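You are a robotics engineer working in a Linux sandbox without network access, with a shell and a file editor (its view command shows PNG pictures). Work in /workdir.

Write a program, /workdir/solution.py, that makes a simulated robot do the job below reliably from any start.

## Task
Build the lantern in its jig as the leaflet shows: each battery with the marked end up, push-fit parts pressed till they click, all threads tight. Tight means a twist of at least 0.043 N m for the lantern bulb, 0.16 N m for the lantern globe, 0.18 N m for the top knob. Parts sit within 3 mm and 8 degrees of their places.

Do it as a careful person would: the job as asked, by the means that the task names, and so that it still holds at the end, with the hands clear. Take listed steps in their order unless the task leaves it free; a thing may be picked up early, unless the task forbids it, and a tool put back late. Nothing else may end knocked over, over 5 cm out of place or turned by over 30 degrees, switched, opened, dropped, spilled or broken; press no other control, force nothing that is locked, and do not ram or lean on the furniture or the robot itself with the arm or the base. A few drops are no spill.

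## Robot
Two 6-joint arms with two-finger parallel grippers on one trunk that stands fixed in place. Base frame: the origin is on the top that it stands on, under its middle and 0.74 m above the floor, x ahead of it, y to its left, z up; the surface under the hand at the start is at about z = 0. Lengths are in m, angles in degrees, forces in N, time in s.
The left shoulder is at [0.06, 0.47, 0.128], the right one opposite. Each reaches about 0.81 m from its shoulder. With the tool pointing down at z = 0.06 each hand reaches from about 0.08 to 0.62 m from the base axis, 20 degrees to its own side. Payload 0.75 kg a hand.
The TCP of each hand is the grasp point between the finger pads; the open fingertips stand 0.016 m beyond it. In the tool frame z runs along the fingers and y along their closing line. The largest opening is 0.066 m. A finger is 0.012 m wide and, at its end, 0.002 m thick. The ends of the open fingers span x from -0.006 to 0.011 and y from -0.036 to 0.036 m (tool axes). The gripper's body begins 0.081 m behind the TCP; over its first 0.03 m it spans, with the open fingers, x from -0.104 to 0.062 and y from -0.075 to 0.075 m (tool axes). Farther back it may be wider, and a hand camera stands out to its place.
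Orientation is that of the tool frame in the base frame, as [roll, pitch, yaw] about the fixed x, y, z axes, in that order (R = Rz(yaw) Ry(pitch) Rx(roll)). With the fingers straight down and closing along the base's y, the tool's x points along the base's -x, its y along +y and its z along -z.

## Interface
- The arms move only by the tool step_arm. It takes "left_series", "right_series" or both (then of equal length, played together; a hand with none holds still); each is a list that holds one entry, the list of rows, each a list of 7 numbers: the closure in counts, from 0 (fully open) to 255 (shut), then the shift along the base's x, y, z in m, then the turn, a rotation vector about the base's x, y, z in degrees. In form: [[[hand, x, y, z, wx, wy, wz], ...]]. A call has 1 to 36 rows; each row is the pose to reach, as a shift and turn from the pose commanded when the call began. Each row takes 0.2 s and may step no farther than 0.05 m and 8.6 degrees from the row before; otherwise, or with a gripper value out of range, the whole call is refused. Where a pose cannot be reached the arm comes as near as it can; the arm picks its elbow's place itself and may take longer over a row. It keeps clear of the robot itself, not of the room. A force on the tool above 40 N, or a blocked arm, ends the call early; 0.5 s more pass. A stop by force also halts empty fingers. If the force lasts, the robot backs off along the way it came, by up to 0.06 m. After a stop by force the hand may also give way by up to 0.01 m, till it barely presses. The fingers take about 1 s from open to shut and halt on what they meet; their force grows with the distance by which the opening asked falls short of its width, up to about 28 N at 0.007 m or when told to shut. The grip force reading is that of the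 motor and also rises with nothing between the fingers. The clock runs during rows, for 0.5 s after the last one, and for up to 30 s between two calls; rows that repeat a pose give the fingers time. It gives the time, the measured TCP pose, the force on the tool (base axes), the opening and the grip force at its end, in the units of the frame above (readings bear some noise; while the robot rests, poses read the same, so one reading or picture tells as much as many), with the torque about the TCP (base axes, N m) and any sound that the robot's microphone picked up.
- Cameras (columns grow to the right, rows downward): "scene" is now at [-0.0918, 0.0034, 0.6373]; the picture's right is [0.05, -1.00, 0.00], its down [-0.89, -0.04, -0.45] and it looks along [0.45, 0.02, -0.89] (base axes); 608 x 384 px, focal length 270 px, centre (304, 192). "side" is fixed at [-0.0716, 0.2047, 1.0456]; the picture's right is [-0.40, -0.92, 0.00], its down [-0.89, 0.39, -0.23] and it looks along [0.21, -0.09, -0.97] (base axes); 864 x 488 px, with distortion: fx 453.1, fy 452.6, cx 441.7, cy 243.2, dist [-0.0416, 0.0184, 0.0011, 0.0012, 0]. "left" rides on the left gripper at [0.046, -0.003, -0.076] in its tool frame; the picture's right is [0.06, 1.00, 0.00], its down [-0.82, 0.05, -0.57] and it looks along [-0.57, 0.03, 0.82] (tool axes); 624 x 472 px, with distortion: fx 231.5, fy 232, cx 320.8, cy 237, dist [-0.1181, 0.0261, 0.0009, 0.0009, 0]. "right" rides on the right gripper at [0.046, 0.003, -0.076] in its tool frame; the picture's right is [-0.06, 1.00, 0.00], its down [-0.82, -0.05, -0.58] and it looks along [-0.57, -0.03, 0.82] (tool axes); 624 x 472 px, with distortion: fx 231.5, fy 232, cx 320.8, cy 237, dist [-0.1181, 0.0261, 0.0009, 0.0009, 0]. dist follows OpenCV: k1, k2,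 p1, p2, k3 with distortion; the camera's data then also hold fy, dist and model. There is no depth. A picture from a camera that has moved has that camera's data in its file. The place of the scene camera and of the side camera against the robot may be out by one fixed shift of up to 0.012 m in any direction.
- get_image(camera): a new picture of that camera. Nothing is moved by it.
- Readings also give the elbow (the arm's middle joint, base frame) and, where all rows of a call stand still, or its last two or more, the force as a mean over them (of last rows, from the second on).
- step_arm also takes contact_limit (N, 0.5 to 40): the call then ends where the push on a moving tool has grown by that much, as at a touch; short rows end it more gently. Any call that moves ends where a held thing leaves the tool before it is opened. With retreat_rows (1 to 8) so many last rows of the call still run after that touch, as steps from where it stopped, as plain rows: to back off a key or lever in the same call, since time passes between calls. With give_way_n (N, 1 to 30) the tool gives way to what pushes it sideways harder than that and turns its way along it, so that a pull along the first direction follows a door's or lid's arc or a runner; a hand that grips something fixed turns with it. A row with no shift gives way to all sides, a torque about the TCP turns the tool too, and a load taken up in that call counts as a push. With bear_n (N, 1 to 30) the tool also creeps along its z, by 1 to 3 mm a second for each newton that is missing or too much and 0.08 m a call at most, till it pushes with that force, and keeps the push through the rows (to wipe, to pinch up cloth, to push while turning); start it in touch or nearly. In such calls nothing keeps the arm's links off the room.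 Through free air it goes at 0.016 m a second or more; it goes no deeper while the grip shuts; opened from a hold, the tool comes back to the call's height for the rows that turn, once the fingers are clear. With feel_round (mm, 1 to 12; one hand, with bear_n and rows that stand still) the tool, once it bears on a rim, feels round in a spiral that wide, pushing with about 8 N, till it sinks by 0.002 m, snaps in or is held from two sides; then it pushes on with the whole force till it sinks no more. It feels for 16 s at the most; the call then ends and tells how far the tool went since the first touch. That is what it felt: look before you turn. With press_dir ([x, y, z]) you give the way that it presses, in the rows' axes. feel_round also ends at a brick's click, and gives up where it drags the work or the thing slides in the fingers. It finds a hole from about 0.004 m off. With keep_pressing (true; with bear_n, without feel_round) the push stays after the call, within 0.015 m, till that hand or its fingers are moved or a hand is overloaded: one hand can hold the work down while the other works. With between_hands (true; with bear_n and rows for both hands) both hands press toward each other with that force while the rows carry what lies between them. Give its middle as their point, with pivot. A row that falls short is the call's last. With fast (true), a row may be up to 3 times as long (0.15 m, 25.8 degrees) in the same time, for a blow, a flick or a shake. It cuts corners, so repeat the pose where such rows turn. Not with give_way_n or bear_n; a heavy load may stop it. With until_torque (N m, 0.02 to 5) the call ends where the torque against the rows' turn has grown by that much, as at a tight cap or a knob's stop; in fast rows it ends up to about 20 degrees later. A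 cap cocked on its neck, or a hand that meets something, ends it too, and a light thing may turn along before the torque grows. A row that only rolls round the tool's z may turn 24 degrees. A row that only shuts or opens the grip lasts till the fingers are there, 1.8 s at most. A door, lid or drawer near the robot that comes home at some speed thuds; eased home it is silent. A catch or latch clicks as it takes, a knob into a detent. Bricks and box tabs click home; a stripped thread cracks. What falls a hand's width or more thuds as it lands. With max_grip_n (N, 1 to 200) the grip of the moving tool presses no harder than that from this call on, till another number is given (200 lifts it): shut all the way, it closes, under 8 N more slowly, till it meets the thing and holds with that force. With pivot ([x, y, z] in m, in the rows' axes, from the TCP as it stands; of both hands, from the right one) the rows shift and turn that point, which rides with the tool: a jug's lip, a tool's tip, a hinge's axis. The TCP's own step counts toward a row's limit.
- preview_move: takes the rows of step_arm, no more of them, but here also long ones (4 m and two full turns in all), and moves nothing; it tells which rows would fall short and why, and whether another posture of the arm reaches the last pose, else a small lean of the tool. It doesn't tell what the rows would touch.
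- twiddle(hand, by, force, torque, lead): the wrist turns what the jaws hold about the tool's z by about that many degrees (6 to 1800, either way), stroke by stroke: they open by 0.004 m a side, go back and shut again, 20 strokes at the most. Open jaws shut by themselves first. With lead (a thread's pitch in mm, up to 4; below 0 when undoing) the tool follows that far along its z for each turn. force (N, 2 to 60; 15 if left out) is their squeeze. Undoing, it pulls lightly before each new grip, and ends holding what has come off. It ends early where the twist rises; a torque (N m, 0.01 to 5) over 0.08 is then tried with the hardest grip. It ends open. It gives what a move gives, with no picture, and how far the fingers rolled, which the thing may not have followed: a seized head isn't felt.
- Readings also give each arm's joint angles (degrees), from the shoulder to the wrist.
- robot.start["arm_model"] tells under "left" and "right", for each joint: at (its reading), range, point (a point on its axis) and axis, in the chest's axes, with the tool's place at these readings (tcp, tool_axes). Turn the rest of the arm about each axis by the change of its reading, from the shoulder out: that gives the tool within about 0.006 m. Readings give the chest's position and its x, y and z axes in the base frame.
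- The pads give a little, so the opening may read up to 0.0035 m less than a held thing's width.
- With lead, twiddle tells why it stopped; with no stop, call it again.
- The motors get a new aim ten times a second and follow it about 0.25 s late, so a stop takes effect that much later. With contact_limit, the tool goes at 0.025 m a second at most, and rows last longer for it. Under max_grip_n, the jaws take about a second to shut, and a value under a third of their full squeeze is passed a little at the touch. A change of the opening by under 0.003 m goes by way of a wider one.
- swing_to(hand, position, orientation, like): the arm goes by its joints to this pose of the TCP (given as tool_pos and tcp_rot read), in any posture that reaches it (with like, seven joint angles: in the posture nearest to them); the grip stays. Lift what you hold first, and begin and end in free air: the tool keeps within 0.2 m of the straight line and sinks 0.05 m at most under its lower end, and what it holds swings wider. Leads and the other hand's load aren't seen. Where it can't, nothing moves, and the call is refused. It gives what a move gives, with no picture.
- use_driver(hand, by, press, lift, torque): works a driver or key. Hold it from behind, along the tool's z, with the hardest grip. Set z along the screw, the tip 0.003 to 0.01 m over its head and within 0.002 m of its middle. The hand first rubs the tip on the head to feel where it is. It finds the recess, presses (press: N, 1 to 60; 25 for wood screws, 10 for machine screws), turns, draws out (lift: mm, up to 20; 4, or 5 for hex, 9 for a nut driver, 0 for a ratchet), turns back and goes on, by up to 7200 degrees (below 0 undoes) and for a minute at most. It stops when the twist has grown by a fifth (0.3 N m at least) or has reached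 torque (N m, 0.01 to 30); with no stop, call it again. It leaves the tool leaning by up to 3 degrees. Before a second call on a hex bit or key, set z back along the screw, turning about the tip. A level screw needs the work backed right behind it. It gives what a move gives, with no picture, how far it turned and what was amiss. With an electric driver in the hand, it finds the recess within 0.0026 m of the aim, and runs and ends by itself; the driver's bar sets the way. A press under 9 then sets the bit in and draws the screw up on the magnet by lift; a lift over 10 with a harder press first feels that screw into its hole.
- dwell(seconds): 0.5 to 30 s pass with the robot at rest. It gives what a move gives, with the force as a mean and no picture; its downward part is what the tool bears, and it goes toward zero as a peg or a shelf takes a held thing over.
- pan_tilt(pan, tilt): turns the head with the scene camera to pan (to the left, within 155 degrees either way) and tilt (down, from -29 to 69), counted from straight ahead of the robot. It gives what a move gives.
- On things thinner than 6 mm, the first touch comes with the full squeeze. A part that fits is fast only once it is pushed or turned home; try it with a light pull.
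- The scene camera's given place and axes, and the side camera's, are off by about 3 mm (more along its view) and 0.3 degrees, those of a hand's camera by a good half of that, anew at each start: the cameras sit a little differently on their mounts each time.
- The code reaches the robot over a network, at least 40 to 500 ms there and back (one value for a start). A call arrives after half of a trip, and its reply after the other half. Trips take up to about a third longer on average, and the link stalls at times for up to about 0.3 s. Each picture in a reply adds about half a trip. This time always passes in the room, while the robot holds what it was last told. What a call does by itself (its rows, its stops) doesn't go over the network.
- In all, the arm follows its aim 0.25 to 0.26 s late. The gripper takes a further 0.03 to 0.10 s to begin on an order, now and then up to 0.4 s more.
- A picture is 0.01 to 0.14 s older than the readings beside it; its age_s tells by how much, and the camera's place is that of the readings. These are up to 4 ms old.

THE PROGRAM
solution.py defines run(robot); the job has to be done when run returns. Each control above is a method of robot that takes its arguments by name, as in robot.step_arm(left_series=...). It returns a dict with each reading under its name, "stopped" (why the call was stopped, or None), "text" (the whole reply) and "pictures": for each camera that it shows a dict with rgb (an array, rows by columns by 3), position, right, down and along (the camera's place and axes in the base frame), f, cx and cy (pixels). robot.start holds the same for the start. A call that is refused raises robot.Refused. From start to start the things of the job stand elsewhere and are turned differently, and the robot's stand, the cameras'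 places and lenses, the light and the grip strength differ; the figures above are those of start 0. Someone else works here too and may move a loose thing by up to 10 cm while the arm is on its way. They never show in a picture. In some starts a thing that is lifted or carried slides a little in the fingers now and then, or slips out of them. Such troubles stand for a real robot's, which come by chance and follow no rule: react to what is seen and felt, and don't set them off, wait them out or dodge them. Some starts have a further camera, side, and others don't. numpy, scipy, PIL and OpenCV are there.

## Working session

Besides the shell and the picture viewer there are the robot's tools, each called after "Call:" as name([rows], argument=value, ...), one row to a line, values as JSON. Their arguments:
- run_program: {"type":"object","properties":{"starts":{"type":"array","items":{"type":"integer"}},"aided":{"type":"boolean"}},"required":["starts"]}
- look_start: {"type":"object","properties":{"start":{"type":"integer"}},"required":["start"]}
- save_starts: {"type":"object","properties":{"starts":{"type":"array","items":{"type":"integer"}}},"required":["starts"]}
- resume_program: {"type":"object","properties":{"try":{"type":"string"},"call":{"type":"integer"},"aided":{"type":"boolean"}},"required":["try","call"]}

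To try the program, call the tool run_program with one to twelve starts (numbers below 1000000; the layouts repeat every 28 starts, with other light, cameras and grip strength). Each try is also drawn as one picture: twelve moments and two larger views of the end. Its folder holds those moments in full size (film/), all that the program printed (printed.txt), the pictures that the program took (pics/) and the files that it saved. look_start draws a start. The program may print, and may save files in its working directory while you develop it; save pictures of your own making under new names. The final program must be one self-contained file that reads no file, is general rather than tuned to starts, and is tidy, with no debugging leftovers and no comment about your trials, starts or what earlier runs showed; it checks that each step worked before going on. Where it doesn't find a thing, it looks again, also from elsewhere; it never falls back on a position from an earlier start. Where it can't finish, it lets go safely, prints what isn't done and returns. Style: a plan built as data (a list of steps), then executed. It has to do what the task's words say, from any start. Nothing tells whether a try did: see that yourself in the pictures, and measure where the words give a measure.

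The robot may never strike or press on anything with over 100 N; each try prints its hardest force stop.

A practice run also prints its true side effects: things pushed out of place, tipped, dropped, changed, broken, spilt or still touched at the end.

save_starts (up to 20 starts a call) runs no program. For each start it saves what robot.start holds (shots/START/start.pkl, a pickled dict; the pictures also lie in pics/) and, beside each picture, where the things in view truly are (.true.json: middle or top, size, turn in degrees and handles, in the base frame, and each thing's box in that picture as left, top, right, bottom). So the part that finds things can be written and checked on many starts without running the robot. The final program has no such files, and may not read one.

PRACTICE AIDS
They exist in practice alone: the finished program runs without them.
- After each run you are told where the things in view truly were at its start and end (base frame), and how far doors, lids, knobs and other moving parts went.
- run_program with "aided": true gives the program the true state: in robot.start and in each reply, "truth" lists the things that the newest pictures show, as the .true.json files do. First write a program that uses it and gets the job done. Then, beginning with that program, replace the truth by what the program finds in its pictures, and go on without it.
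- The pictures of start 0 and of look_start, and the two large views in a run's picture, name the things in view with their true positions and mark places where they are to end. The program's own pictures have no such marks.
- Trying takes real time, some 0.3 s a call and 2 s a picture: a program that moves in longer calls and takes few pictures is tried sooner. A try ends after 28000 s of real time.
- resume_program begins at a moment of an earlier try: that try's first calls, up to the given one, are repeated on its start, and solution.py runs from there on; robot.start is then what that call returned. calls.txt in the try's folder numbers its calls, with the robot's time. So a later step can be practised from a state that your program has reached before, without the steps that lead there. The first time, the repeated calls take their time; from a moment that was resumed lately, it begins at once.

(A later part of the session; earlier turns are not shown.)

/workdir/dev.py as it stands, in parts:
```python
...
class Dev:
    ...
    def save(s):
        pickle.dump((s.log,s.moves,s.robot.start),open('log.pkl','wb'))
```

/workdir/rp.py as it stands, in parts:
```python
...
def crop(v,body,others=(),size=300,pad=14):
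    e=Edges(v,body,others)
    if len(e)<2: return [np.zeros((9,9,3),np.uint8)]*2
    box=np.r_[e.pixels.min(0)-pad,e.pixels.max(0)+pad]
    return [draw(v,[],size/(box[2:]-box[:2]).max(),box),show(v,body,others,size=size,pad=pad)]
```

View /workdir/v/a.png

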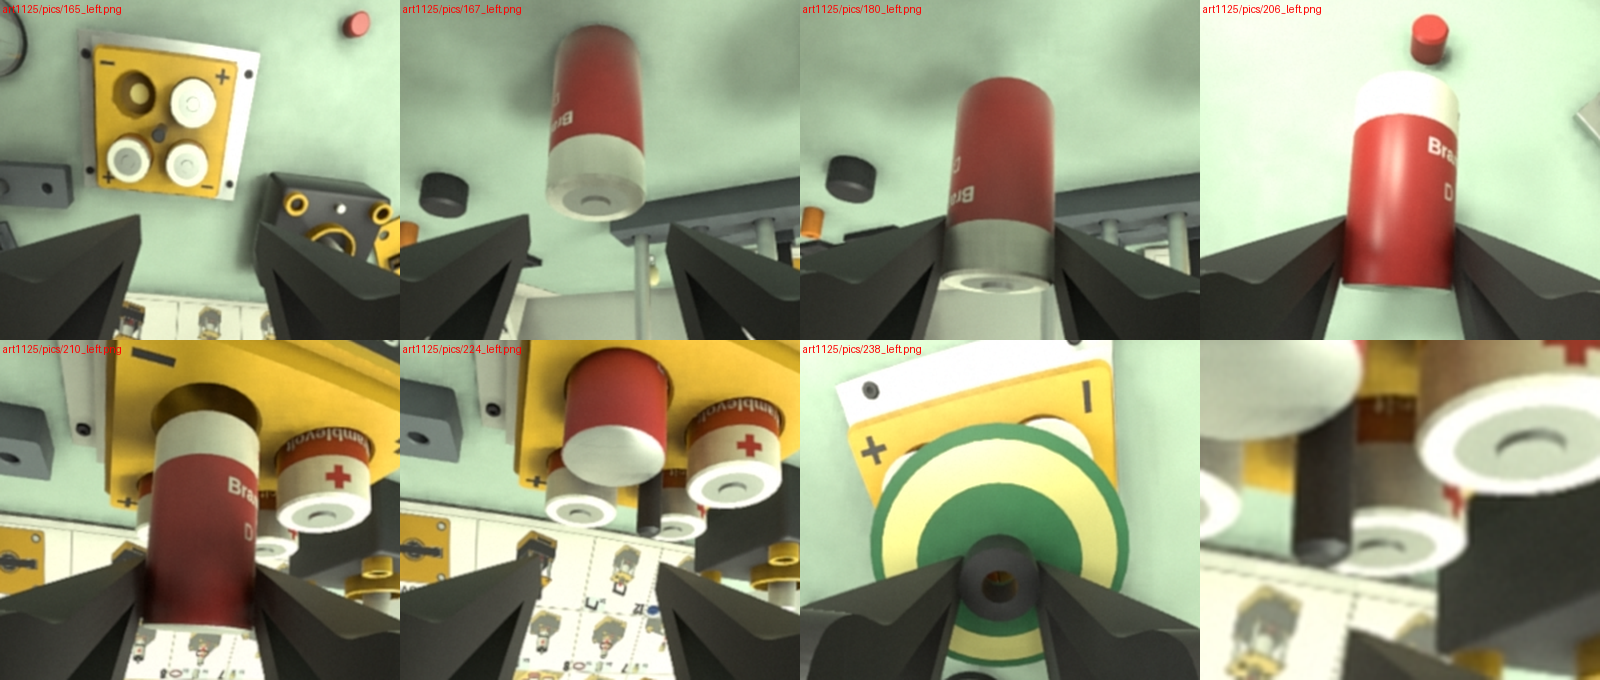

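```bash
cd /workdir && cat > sheet.py <<'E'
import sys, glob
from PIL import Image, ImageDraw
r,lo,hi=sys.argv[1],int(sys.argv[2]),int(sys.argv[3]); out=sys.argv[4] if len(sys.argv)>4 else 'v/a.png'
fs=[f for f in sorted(glob.glob(f'runs/{r}/pics/*.png')) if lo<=int(f.split('/')[-1].split('_')[0])<=hi]
cols=4 if len(fs)<=12 else 5; w=1600//cols; h=int(w*.76)
S=Image.new('RGB',(w*cols,h*((len(fs)+cols-1)//cols)))
for i,f in enumerate(fs):
    im=Image.open(f).convert('RGB').crop((80,0,560,365)).resize((w,h),Image.LANCZOS)
    ImageDraw.Draw(im).text((3,3),f.split('/')[-1],fill='blue'); S.paste(im,(w*(i%cols),h*(i//cols)))
S.save(out)
E
python3 sheet.py 048_start1125 119 165; sed -n 120,168p runs/048_start1125/calls.txt | tr '\n' ';'; wc -l src/*.py; cat src/m_fitter.py
```

```text
120 277.9 s step_arm;121 278.1 s get_image;122 282.3 s step_arm;123 283.5 s step_arm;124 283.7 s get_image;125 285.1 s step_arm;126 285.9 s step_arm;127 286.8 s step_arm;128 287.9 s step_arm;129 288.8 s step_arm;130 289.9 s step_arm;131 291.0 s step_arm;132 292.1 s step_arm;133 293.0 s step_arm;134 293.9 s step_arm;135 295.3 s step_arm;136 296.8 s step_arm;137 297.0 s get_image;138 301.9 s step_arm;139 302.1 s get_image;140 313.6 s step_arm;141 313.8 s get_image;142 315.2 s step_arm;143 316.3 s step_arm;144 317.2 s step_arm;145 318.5 s step_arm;146 319.6 s step_arm;147 320.7 s step_arm;148 321.8 s step_arm;149 322.6 s step_arm;150 323.6 s step_arm;151 324.9 s step_arm;152 326.2 s step_arm;153 326.4 s get_image;154 333.5 s step_arm;155 333.6 s get_image;156 335.2 s step_arm;157 336.5 s step_arm;158 337.6 s step_arm;159 338.7 s step_arm;160 339.6 s step_arm;161 340.4 s step_arm;162 341.3 s step_arm;163 342.7 s step_arm;164 344.0 s step_arm;165 344.2 s get_image;166 351.4 s step_arm;167 351.6 s get_image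;168 353.1 s step_arm;    90 src/a_geom.py
   233 src/b_solid.py
   125 src/c_parts.py
   142 src/d_view.py
   101 src/e_fit.py
   250 src/f_arm.py
    76 src/g_room.py
   225 src/h_cell.py
   139 src/i_find.py
   302 src/i_scout.py
   166 src/j_route.py
   212 src/k_leg.py
   116 src/l_screw.py
   222 src/m_fitter.py
    38 src/z_run.py
  2437 total


# ---------------------------------------------------------------- carrying out the steps

# seat: the part's place from the base's foot (mm); over: whether it goes in upside down;
# entry, clear: see Place; drop: how far it falls in by itself; snaps: whether it clicks home;
# bulky: whether the lantern grows so much by it that parts behind it have to be moved out first;
# leeway: how far above its seat it may be let go if it sticks on the way.
Step = namedtuple('Step', 'kind seat entry clear over drop snaps bulky leeway', defaults=(0, False, 0, False, False, 3.5))
PRESS_POINTS = {'cover': (43, 0, 54.4), 'bar': (0, 0, 103.5), 'handle': (0, 0, 75.5)}


class Fitter:
    """Fits one part after the other, and puts right what goes wrong on the way."""

    def __init__(self, scout):
        self.scout, self.cell, self.leg, self.screwing = scout, scout.cell, None, None

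    def seat(self, step, raised=0.0):
        return self.cell.base.where @ pose((np.array(step.seat) + Z * raised) * MM, OVER if step.over else None)

    def way_out(self, steps):
        """A leg that moves out a part which the lantern would hem in by the time its step is due, or None."""
        future = copy(self.cell)
        future.things = list(self.cell.things)
        for step in steps:
            routers = [Router(future, thing) for thing in self.loose(step) if thing in future.things]
            if routers:
                later = min(routers, key=Router.effort)
                now = Router(self.cell, later.thing)
                if later.effort() > 2 and later.effort() > now.effort() + 1:
                    for stop in sorted(now.stops(), key=lambda stop: stop.cost):
                        grasp = later.effort(stop) < 1.5 and now.first_grasp(stop)
                        if grasp:
                            return Leg(self.scout, later.thing, grasp)
                future.things.remove(later.thing)
            future.things.append(Thing(step.kind, self.seat(step)))
        return None

    def make_room(self, steps):
        """Moves out the parts that would be hard to reach behind the lantern as it grows in these steps."""
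        for _ in range(8):
            try:
                self.leg = self.way_out(steps)
                if not self.leg:
                    return
                if self.leg.fetch():
                    self.leg.set_down()
            except Trouble as trouble:
                print(f'making room: {trouble}')
                self.recover()

    def carry_out(self, step):
        self.leg, searches = None, 0
        for arm in self.cell.arms:
            arm.wariness = 0.0
        for _ in range(18):
            try:
                if self.leg and self.leg.arrived:
                    if self.finish(step):
                        return self.mend_snaps()
                elif (searches or not self.leg or self.leg.thing not in self.scout.missing) and self.choose(step):
                    self.bring(step)
                elif searches < 3:
                    searches += 1
                    self.seek(step, rounds=4 * searches)
                else:
                    break
            except Trouble as trouble:
                print(f'{step.kind}: {trouble}')
                self.recover()
        raise Trouble(f"the {step.kind} {'could not be fitted' if self.loose(step) else 'is nowhere to be seen'}")

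    def loose(self, step):
        return [thing for thing in self.cell.all(step.kind) if not thing.fitted]

    def choose(self, step):
        """Plans the next leg, for the part that is best taken; tells whether there is one."""
        upright_hold = step.kind in THREADS or step.drop
        goal = Place(self.seat(step, step.drop), step.entry, step.clear, self.cell.base, [0] if upright_hold else LEANS)
        last, legs = self.leg and self.leg.thing, []
        for thing in sorted(self.loose(step), key=lambda thing: thing is not last):
            grasp = Router(self.cell, thing).first_grasp(goal)
            if grasp:
                legs.append(Leg(self.scout, thing, grasp))
                if thing is last:
                    break
        self.leg = min(legs, key=lambda leg: leg.grasp.cost, default=self.leg)
        return bool(legs)

    def bring(self, step):
        """Takes the part one leg further: to a stop on its way, or into its seat."""
        leg, thread = self.leg, THREADS.get(step.kind)
        if not leg.fetch():
            return
        if not leg.grasp.last:
            return leg.set_down()
        leg.insert(step.leeway, thread.mouth if thread else 0, step.snaps)
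        leg.thing.where = self.cell.base.where @ shifted(leg.seat, -Z * step.drop * MM)
        leg.arm.held, leg.arrived = None, True
        if thread:
            self.screwing = Screwing(self.cell, leg.arm, leg.thing, leg.goal)
            self.screwing.begin()

    def finish(self, step):
        """Tightens a part that has arrived, and lets go; tells whether its twist, its click or a look shows it fitted."""
        leg = self.leg
        tight = step.kind in THREADS and self.screwing.finish()
        leg.release(self.cell.lantern())
        leg.thing.fitted = leg.arrived = tight if step.kind in THREADS else step.snaps or self.confirm(step)
        return leg.thing.fitted

    def confirm(self, step):
        """Looks whether the part sits in its seat, and else whether it sticks above it or is somewhere on the table."""
        cell, thing = self.cell, self.leg.thing
        seat, views = inverse(cell.base.where) @ thing.where, [cell.look(self.leg.arm)]
        for attempt in range(3):
            if attempt:
                self.scout.looks += 1
                views += filter(None, [self.scout.look_at(thing.ball[0])])
            seen = self.scout.track(cell.base, views[-1]) @ seat
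            thing.where, prior = cell.base.where @ seat, level_spread(seen, (1.5, 1.5, 4), 3)
            fit = best_fit([Fit(Body(thing.solids, shifted(seen, Z * raised * MM)), [views[-1].exact()], prior,
                                cell.obstacles(thing), reaches=(9, 6, 4, 2.5, 2)) for raised in np.arange(0, step.leeway, 8)])
            offset = (fit.where - seen)[:3, 3] / MM
            if fit.count >= 12 and fit.agreement > 0.45 and np.linalg.norm(offset / (3.5, 3.5, 5)) < 1:
                return True
            if fit.count >= 12 and fit.agreement > 0.6 and offset[2] > 6 and attempt:
                thing.where = fit.where
                return False
        self.scout.find_again([thing], thing.ball[0], views, rounds=3)
        if thing not in self.scout.missing:
            return False
        print(f'{thing.kind}: let go in its seat and not seen anywhere else')
        self.scout.restore(thing)
        return True

    def seek(self, step, rounds):
        """Looks for the step's part all over the table, and for one that was lost on its way also in its seat."""
        scout, leg = self.scout, self.leg
        lost = [thing for thing in scout.missing if step.kind in [t.kind for t in with_contents(thing)]]
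        wanted = lost or self.loose(step)
        if leg and leg.thing in lost and leg.grasp.last:
            raised = THREADS[step.kind].mouth if step.kind in THREADS else 2 * step.snaps
            lost_at, leg.thing.where = leg.thing.where, self.seat(step, raised)
            view = scout.look_at(leg.thing.where[:3, 3])
            if view and scout.sighted([leg.thing], view, reaches=[0]):
                leg.thing.where, leg.arrived = self.seat(step, raised), not raised
                return scout.restore(leg.thing)
            leg.thing.where = lost_at
        if rounds > 4:
            scout.mistakes.clear()
        if wanted:
            scout.find_again(wanted, wanted[0].ball[0], rounds=rounds)

    def recover(self):
        """After a trouble: a part still in the hand is put back, one that has left it is sought."""
        leg = self.leg
        if not leg:
            return
        arm, thing, carried_off = leg.arm, leg.thing, bool(leg.arm.held)
        for attempt in range(5):
            try:
                arm.trust = 0.0
                if arm.held:
                    arm.grip(0)
                if arm.held and arm.holds(thing.kind):
                    thing.failures[arm, leg.grasp.number] += 1
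                    if attempt < 3 and leg.put_back():
                        return
                    leg.lower_to_table()
                arm.held = None
                arm.grip(max(arm.width, opening_for(thing.kind, 3) * (arm.width > 5 * MM)), max_grip_n=200)
                self.cell.rise(arm)
                if thing.misses > 1:
                    self.scout.mistakes.append((thing.kind, thing.ball[0]))
                elif not carried_off:
                    thing.failures[arm, leg.grasp.number] += 0.5
                    return
                thing.where, thing.elusive, thing.misses = arm.tool @ leg.grasp.hold.in_hand, False, 0
                lost = [other for other in self.scout.missing if other.kind in PARTS and other is not thing]
                return self.scout.find_again([thing] + lost, thing.ball[0], rounds=4)
            except Trouble as trouble:
                print(f'{thing.kind}: {trouble}')
        if arm.held:
            raise Trouble(f'the {thing.kind} cannot be put down')

    def mend_snaps(self):
        """If something was heard to pop out, the push-fit parts are pressed home again."""
        if any('pop' in arm.heard for arm in self.cell.arms):
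            for thing in reversed(self.cell.lantern()):
                if thing.kind in PRESS_POINTS:
                    self.press(apply(thing.where, np.array(PRESS_POINTS[thing.kind]) * MM))
            for arm in self.cell.arms:
                arm.heard.clear()

    def press(self, point):
        """Presses on a point with the shut fingertips, if a hand gets there."""
        cell = self.cell
        for arm, yaw in product(cell.arms, (0, 45, -45, 90, -90)):
            rot = tool_down(heading(point - arm.link.shoulder) + yaw)
            tool = pose(point - rot @ np.array([3, 0, 16.3]) * MM, rot)
            low, high = (arm.posture(shifted(tool, Z * up), margin=0.05) for up in (0.004, 0.035))
            if low is not None and high is not None and cell.room(arm, [low], 0.002, grasping=True)[0] > 1 * MM:
                cell.park(cell.other(arm))
                arm.grip(0.002)
                cell.travel(arm, high)
                arm.settle(shifted(tool, Z * 4 * MM), across=1 * MM)
                arm.straight(shifted(tool, -Z * 1 * MM), free=False)
                arm.bear(14)
                arm.lift(0.035)
                return

    def stand_clear(self):
        """Takes both hands away from the work, empty."""
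        for arm in self.cell.arms:
            try:
                if arm.held:
                    self.recover()
                self.cell.park(arm)
            except Trouble as trouble:
                print(trouble)
```

View /workdir/v/a.png

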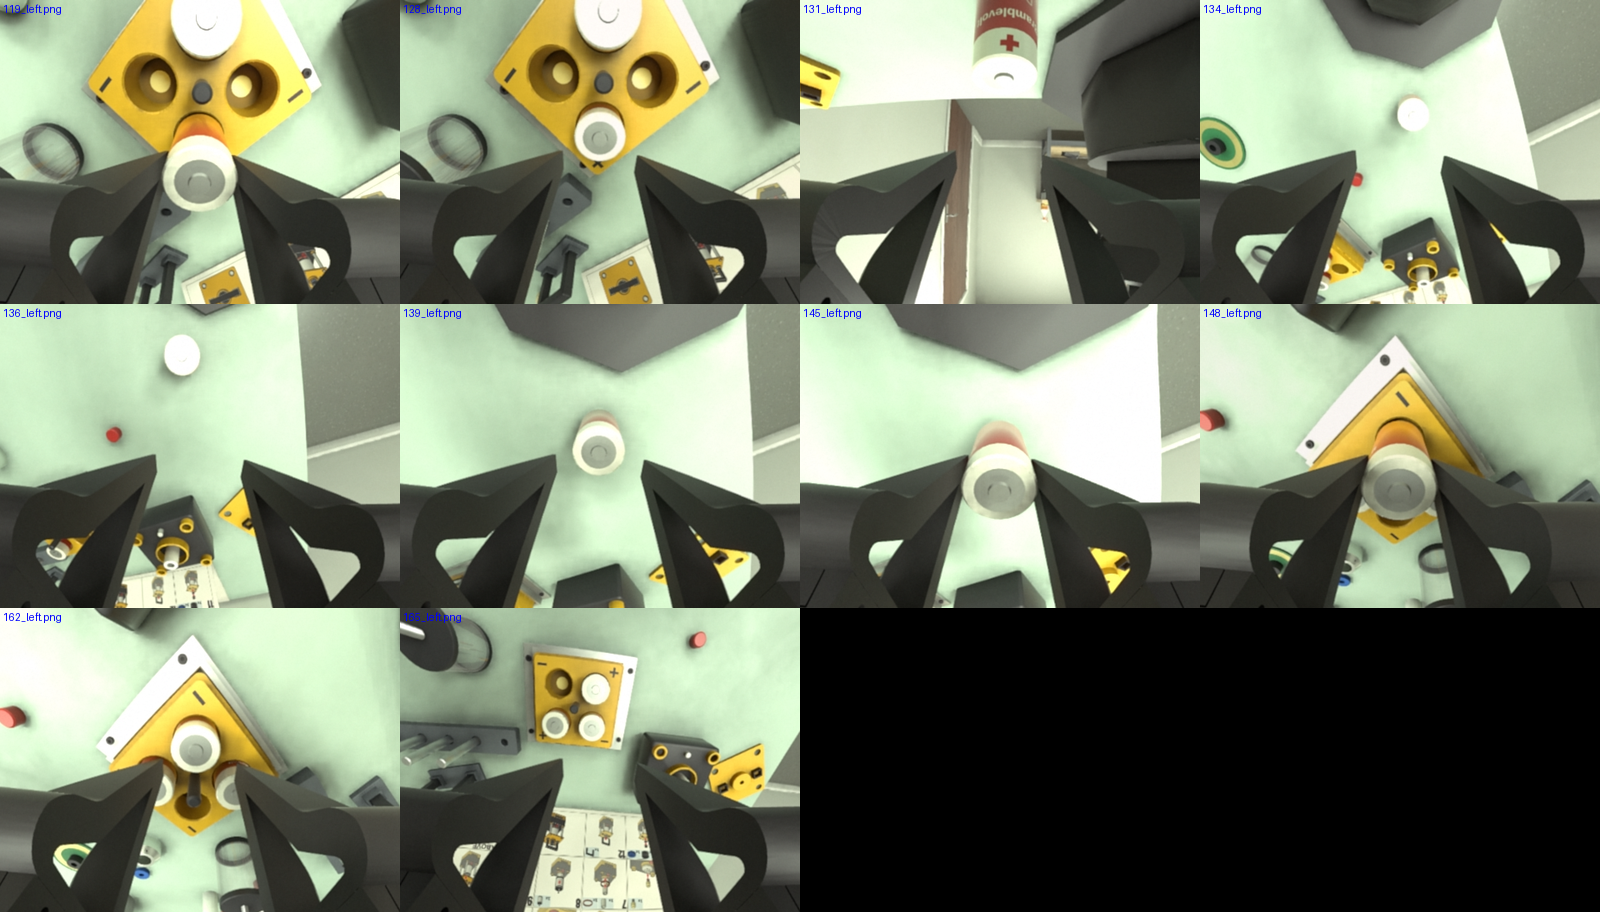

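```bash
cd /workdir && cat src/i_scout.py src/k_leg.py
```

```text
# Things are sought in rounds, so that those already found cannot pass for others.
ROUNDS = (('cover', 'hood', 'disc', 'rack', 'stand'), ('leaflet',), ('globe', 'battery', 'gasket', 'washer', 'knob'),
          ('button', 'bulb', 'tube', 'cone', 'bar', 'handle'))
NEARLY_SYMMETRIC = {'cover': 90, 'hood': 90, 'rack': 180}
# Tool poses to calibrate in: the place from the base's foot; yaw from the arm's heading, lean and roll.
CALIBRATION = {
    'left': [(-0.05, -0.05, 0.19, 0, 0, 0), (0, 0.2, 0.24, -45, 45, 25), (-0.1, 0.05, 0.19, 45, 45, 0),
             (0.1, 0.2, 0.24, 0, 25, -25), (-0.1, 0, 0.19, 90, 45, 0), (-0.2, 0.15, 0.24, 0, 45, 25),
             (0, 0.1, 0.19, 0, 45, 0), (-0.1, 0.2, 0.24, 0, 45, -25)],
    'right': [(-0.05, -0.1, 0.24, 0, 25, 25), (-0.1, -0.1, 0.19, -45, 45, 0), (0.05, -0.25, 0.24, 45, 45, 0),
              (-0.05, -0.2, 0.24, 45, 45, -25), (0, -0.15, 0.24, -90, -25, 25), (-0.05, -0.05, 0.19, 0, 45, 0),
              (0.05, -0.25, 0.24, 0, 45, 25), (-0.15, -0.2, 0.24, 45, 25, -25)]}
BEHIND_LEAFLET = slab((100, 232), -100, 297, 'white', at=(84, 0))


def with_contents(thing):
    return [thing] + [Thing(part, thing.where @ at) for part, at in CONTENTS.get(thing.kind, [])]


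def best_views(body, views, others):
    """The few views that show most of a body."""
    def nearness(view):
        local = apply(inverse(view.where), body.ball[0])
        pixel = view.image_of(local)
        return (local[2] > 0.03 and view.inside(pixel, 10) and pixel[1] < view.last_row) / np.linalg.norm(local)

    near = [view for view in sorted(views, key=nearness, reverse=True)[:7] if nearness(view)]
    return sorted(near, key=lambda view: -nearness(view) * len(Edges(view, body, others)) ** 2)[:3]


class Scout:
    """Finds the things and keeps track of where they are; mistakes holds where a kind seemed to be, but was not."""

    def __init__(self, cell):
        self.cell, self.missing, self.looks = cell, [], 0
        self.visited, self.hints, self.mistakes = [], [], []

    def begin(self, kinds):
        """Finds the base, calibrates both arms on it, and maps these kinds of things."""
        cell = self.cell
        cell.unsure = [ANY_PART, self.backdrop(0.49)]
        base = self.find_base()
        cell.things.append(base)
        cell.unsure = [ANY_PART, self.backdrop(base.where[0, 3] + 0.2)]
        views = self.calibrate(base)
        next_bench = [slab((270, 250), 0, 60, 'table', at=(380, -690)), slab((60, 220), 0, 280, 'white', at=(590, -760))]
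        cell.fixtures.append(Body(next_bench, pose(Y * base.where[1, 3])))
        views += self.look_around(Chart(views, cell.obstacles()), 12)
        self.missing = [Thing(kind, base.where) for kind in kinds]
        self.search(list(self.missing), views, rounds=6)
        if not cell.all('leaflet'):
            cell.fixtures.append(cell.unsure[1])
        cell.unsure = []

    @staticmethod
    def backdrop(x):
        return Body([slab((20, 700), 0, 300, 'white')], pose((x, -0.1, 0), about(Y, 20)))

    def find_base(self):
        for pan, tilt in ((None, None), (10, 60), (30, 50), (-15, 50)):
            if pan is not None:
                for arm in self.cell.arms:
                    self.cell.park(arm)
                self.cell.robot.pan_tilt(pan=pan, tilt=tilt)
            view = self.cell.picture('scene', self.cell.arms)
            for _, spot in Chart([view], self.cell.fixtures[1:]).matches(Thing('base', pose()), range(-40, 41, 10), 3):
                fit = Fit(Thing('base', spot), [view], spread((8, 8, 6), (0.5, 0.5, 6)), reaches=(5, 4, 2.5, 2))
                if fit.count > 100 and fit.agreement > 0.75:
                    foot = view.eye + (fit.where[:3, 3] - view.eye) * view.eye[2] / (view.eye - fit.where[:3, 3])[2]
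                    return Thing('base', upright(*foot[:2], heading(fit.where[:3, 0])))
        raise Trouble('the base is nowhere to be seen')

    def calibrate(self, base):
        cell, calibration, views = self.cell, Calibration(self.cell, base), []
        for arm in cell.arms:
            cell.park(cell.other(arm))
            outward, taken = unit((base.where[:3, 3] - arm.link.shoulder) * (1, 1, 0)), 0
            for *offset, yaw, lean, roll in CALIBRATION[arm.name]:
                rot = tool_down(heading(outward) + yaw, lean, roll)
                tools = [pose(base.where[:3, 3] + offset - back * outward + up * Z, rot)
                         for back in (0, 0.04, 0.08, 0.12, 0.16) for up in (0, 0.02, 0.04, 0.07)]
                if cell.reach_any(arm, tools):
                    views.append(cell.look(arm))
                    taken += calibration.add(views[-1])
            if taken < 3:
                raise Trouble(f"the {arm.name} hand's camera does not recognise the base")
        for view in views:
            view.where = view.arm.camera_at(view.q)
        return views

    def look_at(self, point):
        """A view of a point of the table, from another side each time; None if no arm gets there."""
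        cell = self.cell
        self.visited.append(point)
        for arm in sorted(cell.arms, key=lambda arm: np.linalg.norm(point - arm.link.shoulder)):
            tools, outward = [], heading(point - arm.link.shoulder)
            sides = np.roll((0, 50, -50, 100, -100), -(self.looks % 3))
            for aside, lean, height in product(sides, (0, 15, 30, 45), (0.27, 0.33)):
                eye = point + about(Z, outward + aside) @ (-height * np.tan(np.radians(lean + 13)), 0, height)
                rot = tool_down(outward + aside, lean)
                tools.append(pose(eye - rot @ arm.mount[:3, 3], rot))
            if any(arm.posture(tool, margin=0.05) is not None for tool in tools):
                cell.park(cell.other(arm))
                if cell.reach_any(arm, tools):
                    return cell.look(arm)
        return None

    def look_around(self, chart, count, near=None, radius=0.1):
        """New views of the places that the chart knows least, above all round a point."""
        reach = np.min([np.linalg.norm(TABLE - arm.link.shoulder[:2], axis=-1) for arm in self.cell.arms], axis=0)
        wanted = np.float32((reach < 0.68) & IN_REACH)
        for body in chart.known:
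            for height in np.arange(0, top_of(body), 0.07):
                wanted *= distance_to(body, GROUND + height * Z) > 0.015
        if near is not None:
            wanted *= np.exp(-0.5 * (np.linalg.norm(TABLE - near[:2], axis=-1) / radius) ** 2)
        views = []
        for _ in range(count):
            blind = cv2.GaussianBlur(wanted / (1 + (chart.weights[0] / 0.8) ** 2), (0, 0), 0.04 / PITCH) * (wanted > 0)
            for point in self.visited:
                blind[np.linalg.norm(GROUND - point, axis=-1) < 0.07] *= 0.1
            if near is None and views and blind.max() < 0.3:
                break
            view = self.look_at(GROUND[np.unravel_index(blind.argmax(), blind.shape)])
            if view:
                views.append(view)
                chart.add(view)
        return views

    def look_closer(self, count):
        """New views of the places that were most like something missing."""
        views = []
        for _, point in sorted(self.hints, key=lambda hint: -hint[0]):
            if len(views) < count and all(np.linalg.norm(point - seen) > 0.04 for seen in self.visited):
                views += filter(None, [self.look_at(point)])
        return views

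    def examine(self, kind, where, views):
        """How clearly the views show a thing near a pose or near one that looks much the same (0 to 1), and its pose."""
        known, solids = self.cell.obstacles(), group(with_contents(Thing(kind, pose()))).solids

        def fitted(where, reaches=(9, 6, 4, 2.5, 2), chosen=None):
            body = Body(solids, where)
            prior = level_spread(where, (5, 5, 0.4), (0.3, 0.3, 5))
            return Fit(body, chosen or best_views(body, views, known), prior, known, reaches=reaches)

        def refined(fit):
            shifts = [0 * X] * (0.2 < fit.agreement < 0.8) + [5 * X, -5 * X, 5 * Y, -5 * Y] * (0.35 < fit.agreement < 0.75)
            return max([fit] + [fitted(shifted(fit.where, shift * MM)) for shift in shifts], key=lambda fit: fit.agreement)

        def best_twin(fit, shifts):
            chosen = [sighting.view for sighting in fit.sightings]
            twins = [fitted(fit.where @ pose(Y * shift * MM, about(Z, yaw)), (4, 2), chosen)
                     for yaw, shift in product(range(0, 360, NEARLY_SYMMETRIC[kind]), shifts)]
            return max(twins, key=lambda twin: twin.agreement + likeness(Body(solids, twin.where), chosen, known)[0])

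        fit = fitted(where)
        if fit.agreement > 0.2 and kind in NEARLY_SYMMETRIC:
            fit = best_twin(refined(best_twin(fit, (0, 45, -45) if kind == 'rack' else [0])), [0])
        else:
            fit = refined(fit)
        return fit.agreement * min(fit.count / 25, 1), fit.where

    def best_pose(self, kind, chart, views, upright_only):
        """How clearly the views show a thing of this kind at its likeliest pose, and that thing; None if nowhere."""
        spots, tried = [], []
        for rest, period in rests_of(kind)[:1 if upright_only else None]:
            yaws = range(-6, 7, 3) if kind == 'leaflet' else range(0, NEARLY_SYMMETRIC.get(kind, period) or 1, 10)
            matches = chart.matches(Thing(kind, rest), yaws, 20)
            spots += [(score, spot @ rest) for score, spot in matches if score > (0.25 if kind == 'leaflet' else 0.45)]
        spots += [(0.5, t.where @ at) for t in self.cell.things for part, at in CONTENTS.get(t.kind, []) if part == kind]
        ruled_out = self.cell.obstacles() + [Body([BEHIND_LEAFLET], t.where) for t in self.cell.all('leaflet')]
        ruled_out += [Body([rod(12, -12, 12, 'table')], pose(point)) for other, point in self.mistakes if other == kind]

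        def possible(where):
            return all(distance_to(other, Thing(kind, where).ball[0]) > 0 for other in ruled_out)

        best, found = 0, (0, None)
        for score, where in sorted(spots, key=lambda spot: -spot[0]):
            if score + 1.35 > best and possible(where):
                clarity, fitted = self.examine(kind, where, views)
                tried.append((score + clarity, Thing(kind, where).ball[0] * (1, 1, 0)))
                if clarity > 0.55 and score + 1.5 * clarity > best and possible(fitted):
                    best, found = score + 1.5 * clarity, (clarity, Thing(kind, fitted))
        self.hints += tried * (not best)
        return found

    def assign(self, things, views, upright_only):
        """Gives missing things the places at which the views show them, the clearest first."""
        chart, offers = Chart(views, self.cell.obstacles()), {}
        while things:
            for thing in things:
                offers[thing.kind] = offers.get(thing.kind) or self.best_pose(thing.kind, chart, views, upright_only)
            thing = max(things, key=lambda thing: offers[thing.kind][0])
            if not offers[thing.kind][1]:
                return
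            thing.where = offers.pop(thing.kind)[1].where
            things.remove(thing)
            self.missing.remove(thing)
            self.cell.things += with_contents(thing)
            offers = {kind: (clarity, rival) for kind, (clarity, rival) in offers.items()
                      if not rival or distance_to(thing, rival.ball[0]) > 0}

    def search(self, things, views, rounds, near=None):
        """Puts missing things back on the map, with more views while any of them is not found."""
        for attempt in range(rounds):
            self.hints = []
            for kinds in ROUNDS:
                wanted = [thing for thing in things if thing.kind in kinds and thing in self.missing]
                if wanted:
                    self.assign(wanted, views, upright_only=near is None and not attempt)
            if attempt == rounds - 1 or not any(thing in self.missing for thing in things):
                return
            self.looks += 1
            views = views + self.look_closer(1 + attempt // 2)
            views += self.look_around(Chart(views, self.cell.obstacles()), 2 + attempt // 2, near, 0.07 * (1 + attempt))

    def find_again(self, things, near, views=(), rounds=6):
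        """Takes things off the map and looks for them, first round a point."""
        cell = self.cell
        for arm in cell.arms:
            cell.rise(arm)
        for thing in things:
            if thing in cell.things:
                cell.things.remove(thing)
                self.missing.append(thing)
        cell.unsure, self.visited = [ANY_PART], []
        try:
            views = list(views) + self.look_around(Chart(views, cell.obstacles()), 2, near, 0.06)
            self.search(things, views, rounds, near)
        finally:
            cell.unsure = []

    def sighted(self, things, view, reaches=(0, 25)):
        """Tells whether a view shows some things close to where they were together, and corrects their places."""
        others, body = self.cell.obstacles(*things), group(things)
        lean = 2 if body.where[2, 2] > 0.9 and body.where[2, 3] > 3 * MM else 0.3
        for reach in reaches:
            start = swung_to_match(view, body, reach, others) if reach else None
            turning = 1.5 if len(things) > 1 else 3 + reach / 3
            prior = level_spread(body.where, (3 + reach / 3, 3 + reach / 3, 0.4), (lean, lean, turning))
            fit = Fit(body, [view], prior, others, start, (9, 6, 4, 2.5, 2))
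            needed = 0.5 if likeness(Body(body.solids, fit.where), [view], others)[0] > 0.25 else 0.7
            if fit.count >= 12 and fit.agreement > needed + reach / 250:
                for thing in things:
                    thing.where = fit.where @ inverse(body.where) @ thing.where
                return True
        return False

    def displaced(self, view, near):
        """The loose parts near a point that a view should show, but doesn't."""
        gone = []
        for thing in self.cell.things:
            if thing.kind in PARTS and not (thing.fitted or thing.elusive) and np.linalg.norm(thing.ball[0] - near) < 0.16:
                others = self.cell.obstacles(thing)
                match, pixels = likeness(thing, [view], others)
                if pixels > 300 and match < 0.35:
                    gone += [thing] * bool(Fit(thing, [view], level_spread(thing.where, 1.5, 1), others).agreement < 0.4)
        return gone

    def check(self, thing, view):
        """Measures a loose thing's place; it and its neighbours are sought if they have moved. Tells if all was well."""
        holder = self.cell.holder_with(thing)
        in_holder = bool(holder) and self.sighted(holder, view, (0, 15))
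        seen = self.sighted([thing], view, [0] if in_holder else (0, 25))
        thing.elusive |= in_holder and not seen
        gone = [other for other in self.displaced(view, thing.ball[0]) if other is not thing]
        gone += [thing] * (not seen and not thing.elusive)
        if gone:
            middles = [other.ball[0] for other in gone]
            self.find_again(gone, middles[-1], [view], rounds=4)
            for other, middle in zip(gone, middles):
                other.elusive = np.linalg.norm(other.ball[0] - middle) < 6 * MM
                self.restore(other)
        return not gone

    def restore(self, thing):
        """Keeps a thing on the map that a search did not find."""
        if thing in self.missing:
            self.missing.remove(thing)
            self.cell.things.append(thing)

    def track(self, host, view):
        """Follows the lantern as it shifts in its jig, or a holder on the table; returns its pose as this view has it."""
        cell = self.cell
        if host is cell.base:
            members, prior = cell.lantern(), spread((0.6, 0.6, 0.1), (0.05, 0.05, 0.4))
        else:
            members, prior = cell.filled(host), spread((2, 2, 0.1), (0.05, 0.05, 1))
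        fit = Fit(group(members), [view], prior, cell.obstacles(*members))
        if host is cell.base and fit.count > 100:
            host.misses = (host.misses + 1) * (fit.agreement < 0.25)
            if host.misses > 2:
                raise Failure('the lantern has left its place in the jig')
        if fit.count < 40 or fit.agreement < 0.4:
            return host.where
        move = fit.where @ inverse(host.where)
        for member in members:
            member.where = move @ member.where
        return fit.seen_at[0]


# ---------------------------------------------------------------- carrying a part

# Where to try a seat, one after the other: along the fingers' closing line and across it (mm).
TRIES = (0, 0), (0, 0), (0, 1.5), (0, -1.5), (1.3, 0), (-1.3, 0), (0, 3), (0, -3)


class Leg:
    """One hand takes a thing from one place to the next. Heights are in mm above that place.

    anchor: how the thing is taken to lie in the hand; bumped: whether it has since been pushed against something.
    """

    def __init__(self, scout, thing, grasp):
        self.scout, self.cell, self.thing, self.grasp = scout, scout.cell, thing, grasp
        self.arm, self.part = grasp.arm, PARTS[thing.kind]
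        self.anchor, self.arrived, self.bumped, self.tried = None, False, False, []
        self.head_for(grasp.target, grasp.hold.in_hand)

    def head_for(self, place, in_hand):
        """Makes a place the goal, to be reached with the thing lying about so in the hand."""
        self.place, self.goal, self.planned = place, place.where, in_hand
        self.seat = inverse(place.host.where) @ place.where if place.host else None

    def above(self, tool, bodies):
        """By how much a tool pose has to be raised for the fingertips to pass over some bodies."""
        return max(map(top_of, bodies)) - apply(tool, TIP_CORNERS * (1, FULL_OPENING / MM / 2, 1))[:, 2].min()

    def hover(self):
        """Brings the open hand over the thing and measures its place; tells whether it is still where it was."""
        arm, thing = self.arm, self.thing
        thing.where = expected = self.grasp.source.where
        tool = expected @ inverse(self.grasp.hold.in_hand)
        arm.aim_fingers(opening_for(thing.kind, 6))
        self.cell.travel(arm, arm.posture(shifted(tool, Z * (self.above(tool, [thing]) + 22 * MM))))
        return self.scout.check(thing, self.cell.look(arm)) and np.linalg.norm((thing.where - expected)[:3, 3]) < 6 * MM

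    def pick(self):
        arm, thing, hold = self.arm, self.thing, self.grasp.hold.in_hand
        tool = thing.where @ inverse(hold)
        rise = self.above(tool, [thing])
        arm.settle(shifted(tool, Z * (rise + 5 * MM)), across=1 * MM, height=3 * MM)
        if rise > 18 * MM:
            arm.straight(shifted(tool, Z * 4 * MM))
        arm.settle(tool, across=1 * MM, height=0.8 * MM)
        arm.grip(0, max_grip_n=200)
        if not arm.holds(thing.kind):
            thing.misses += 1 + thing.elusive
            raise Trouble(f'the fingers closed to {arm.width / MM:.0f} mm on the {thing.kind}')
        thing.misses, thing.elusive = 0, False
        self.anchor = inverse(arm.tool) @ thing.where
        self.anchor[1, 3] -= apply(self.anchor, Z * apply(inverse(hold), PAD)[2])[1]
        arm.held, arm.in_hand = thing, self.anchor
        arm.lift(max(35, self.grasp.source.clear + 12) * MM)
        self.measure_hold()

    def fetch(self):
        """Picks the thing up, unless it has moved; tells whether it did."""
        self.cell.park(self.cell.other(self.arm))
        if self.hover():
            self.pick()
        return bool(self.arm.held)

    def check_grip(self):
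        if not self.arm.holds(self.thing.kind):
            raise Trouble(f'the {self.thing.kind} is no longer between the fingers')

    def measure_hold(self):
        """Finds how the thing lies in the hand, also if it has sunk or swung there; returns the view."""
        self.check_grip()
        arm, view = self.arm, self.cell.look(self.arm)
        solids, others = self.thing.solids, self.cell.obstacles()
        expected, pad = arm.tool @ self.anchor, arm.tool @ pose(PAD)

        def fitted(where, cov, **options):
            return Fit(Body(solids, where), [view.exact()], carried(cov, inverse(pad) @ where), others, **options)

        firm, hinged = spread((1.5, 1, 1), (0.6, 1, 1.5)), spread((2, 1, 2), (0.6, 3, 0.6))
        fit = unmoved = fitted(expected, firm)
        if fit.agreement < 0.85:
            sunk = [fitted(shifted(expected, -Z * depth * MM), firm) for depth in (4, 8, 12)]
            fit = best_fit([fit] + sunk)
        if self.bumped and self.part.tips > 20:
            swung = [fitted(pad @ pose(rot=about(Y, degrees)) @ inverse(pad) @ expected, hinged) for degrees in (-8, 0, 8, 16)]
            fit = max([fit] + swung, key=lambda other: other.agreement + 0.05 * (other is fit))
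        if fit.agreement < 0.5:
            loose = spread((6, 1, 6), (2, 10, 2))
            starts = expected, swung_to_match(view, Body(solids, expected), 35, others)
            fit = best_fit([fit] + [fitted(expected, loose, start=start, reaches=(14, 9, 6, 4, 2.5, 2)) for start in starts])
        if fit.count > 15 and fit.agreement < 0.25:
            raise Trouble(f'the {self.thing.kind} does not lie in the hand as it should')
        arm.in_hand, self.bumped = inverse(arm.tool) @ fit.where, False
        if fit is not unmoved:
            self.anchor = arm.in_hand
        return view

    @property
    def foot(self):
        """The point of the part's axis that arrives first."""
        return Z * self.part.top * MM * (1 - np.round(self.goal[2, 2])) / 2

    def tool_for(self, height):
        now = self.arm.in_hand
        if self.part.period:
            return shifted(self.goal, Z * height * MM) @ inverse(now)
        rot = self.goal[:3, :3] @ self.planned[:3, :3].T
        rot = swing(rot @ now[:3, 2], self.goal[:3, 2]) @ rot
        return pose(self.goal[:3, 3] + Z * height * MM - rot @ now[:3, 3], rot)

    def height(self):
        return (apply(self.arm.tool @ self.arm.in_hand, self.foot) - apply(self.goal, self.foot))[2] / MM

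    def settle(self, level, **tolerances):
        self.check_grip()
        return self.arm.settle(self.tool_for(level), apply(self.arm.in_hand, self.foot), **tolerances)

    def carry(self):
        """Brings the thing to just above where it begins to slide in."""
        place = self.place
        self.cell.travel(self.arm, self.arm.posture(self.tool_for(place.clear + 18)))
        if place.clear > place.entry + 15:
            self.measure_hold()
        if place.entry:
            self.settle(place.clear + 8, across=1.5 * MM, height=3 * MM)
        if place.clear > place.entry + 5:
            self.arm.straight(self.tool_for(place.entry + 8))

    def align(self, aside):
        """Measures the thing against its place, in one picture, and sets it over it, or so many mm aside."""
        view, host = self.measure_hold(), self.place.host
        if host:
            view.hands.append(Body(self.thing.solids, self.arm.tool @ self.arm.in_hand))
            self.goal = self.scout.track(host, view) @ self.seat
        self.goal = shifted(self.goal, about(Z, heading(self.arm.tool[:3, 1])) @ np.r_[aside, 0] * MM)
        lowest = self.arm.posture(self.tool_for(0), self.arm.q)
        if lowest is None or self.cell.room(self.arm, [lowest], spare=[self.thing], grasping=True)[0] < -2 * MM:
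            raise Trouble(f'the {self.thing.kind} cannot be set down as it lies in the hand')
        self.settle(self.place.entry + 3, across=(0.8 if self.place.entry else 2) * MM, height=1.5 * MM)

    def lower(self, end, snaps, leeway):
        """Lowers the thing till it snaps in, or rests at that height or a little higher; tells whether it did."""
        arm = self.arm
        arm.heard.discard('snap')
        aim = height = self.height()
        while not ('snap' in arm.heard if snaps else height < end + 1.5 and aim < end - 1):
            lag = height - aim
            if lag > (7.5 if snaps else 6) or np.linalg.norm(arm.force) > 27 or height < end - (7 if snaps else 4):
                if snaps and -7 < height < self.place.entry - 3:
                    arm.bear(12)
                return 'snap' in arm.heard if snaps else height < end + leeway
            stride = 15 if height < self.place.entry - 2 and lag < 2.5 else 5 if lag < 1.5 else 2.5
            aim = max(aim - stride, min(aim - 2.5, end + 2))
            arm.straight(self.tool_for(aim), free=False)
            height = self.height()
        return True

    def release(self, bodies):
        """Opens the fingers and lifts them clear of the thing and of these bodies."""
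        arm, thing = self.arm, self.thing
        arm.held, as_held = None, Body(thing.solids, arm.tool @ arm.in_hand)
        arm.grip(opening_for(thing.kind, 2.5 if self.place.entry else 5))
        arm.lift(max(self.above(arm.tool, [thing, as_held] + bodies) + 15 * MM, 0))

    def insert(self, leeway, end=0.0, snaps=False):
        """Takes the thing to its place; where it sticks, it is lifted, measured anew and tried a little aside."""
        self.tried.append(self.goal[:3, 3])
        self.carry()
        for aside in TRIES if self.place.host else TRIES[:1]:
            self.align(aside)
            self.bumped = not self.lower(end, snaps, leeway)
            if not self.bumped:
                return
            self.arm.straight(self.tool_for(self.place.entry + 8))
        raise Trouble(f'the {self.thing.kind} meets something on its way down')

    def set_down(self):
        """Leaves the thing at a place on the table or in a holder."""
        self.insert(leeway=8)
        self.thing.where = self.goal
        self.release([])
        self.scout.check(self.thing, self.cell.look(self.arm))

    def withdraw(self):
        """Lifts the thing out of the place that it is in."""
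        at = self.arm.tool @ self.arm.in_hand
        for place in (self.place, self.grasp.source):
            offset = (at - place.where)[:3, 3] / MM
            if np.linalg.norm(offset[:2]) < 30 and offset[2] < place.clear + 8:
                return self.arm.lift((place.clear + 12 - offset[2]) * MM)

    def put_back(self):
        """Leaves the thing where it was taken from, or else at a stop; tells whether there was a place for it."""
        router = Router(self.cell, self.thing)
        self.withdraw()
        for places in ([self.grasp.source.posed(self.thing.where)], router.stops()):
            untried = [place for place in places if all(np.linalg.norm(place.where[:3, 3] - at) > 0.01 for at in self.tried)]
            place = router.refuge(self.arm, untried)
            if place:
                self.head_for(place, self.arm.in_hand)
                self.set_down()
                return True
        return False

    def lower_to_table(self):
        """Brings the thing, however it lies in the hand, to just above a free spot."""
        arm, spots = self.arm, [np.r_[spot, 0.18] for spot in Router(self.cell, self.thing).free_spots()]
        self.withdraw()
        if not self.cell.reach_any(arm, [pose(spot, tool_down(heading(spot - arm.link.shoulder))) for spot in spots]):
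            raise Trouble(f'there is no free spot for the {self.thing.kind}')
        centres, radii = self.cell.balls(arm, arm.q)
        arm.straight(shifted(arm.tool, -Z * (centres[0, :, 2] - radii).min()))
```

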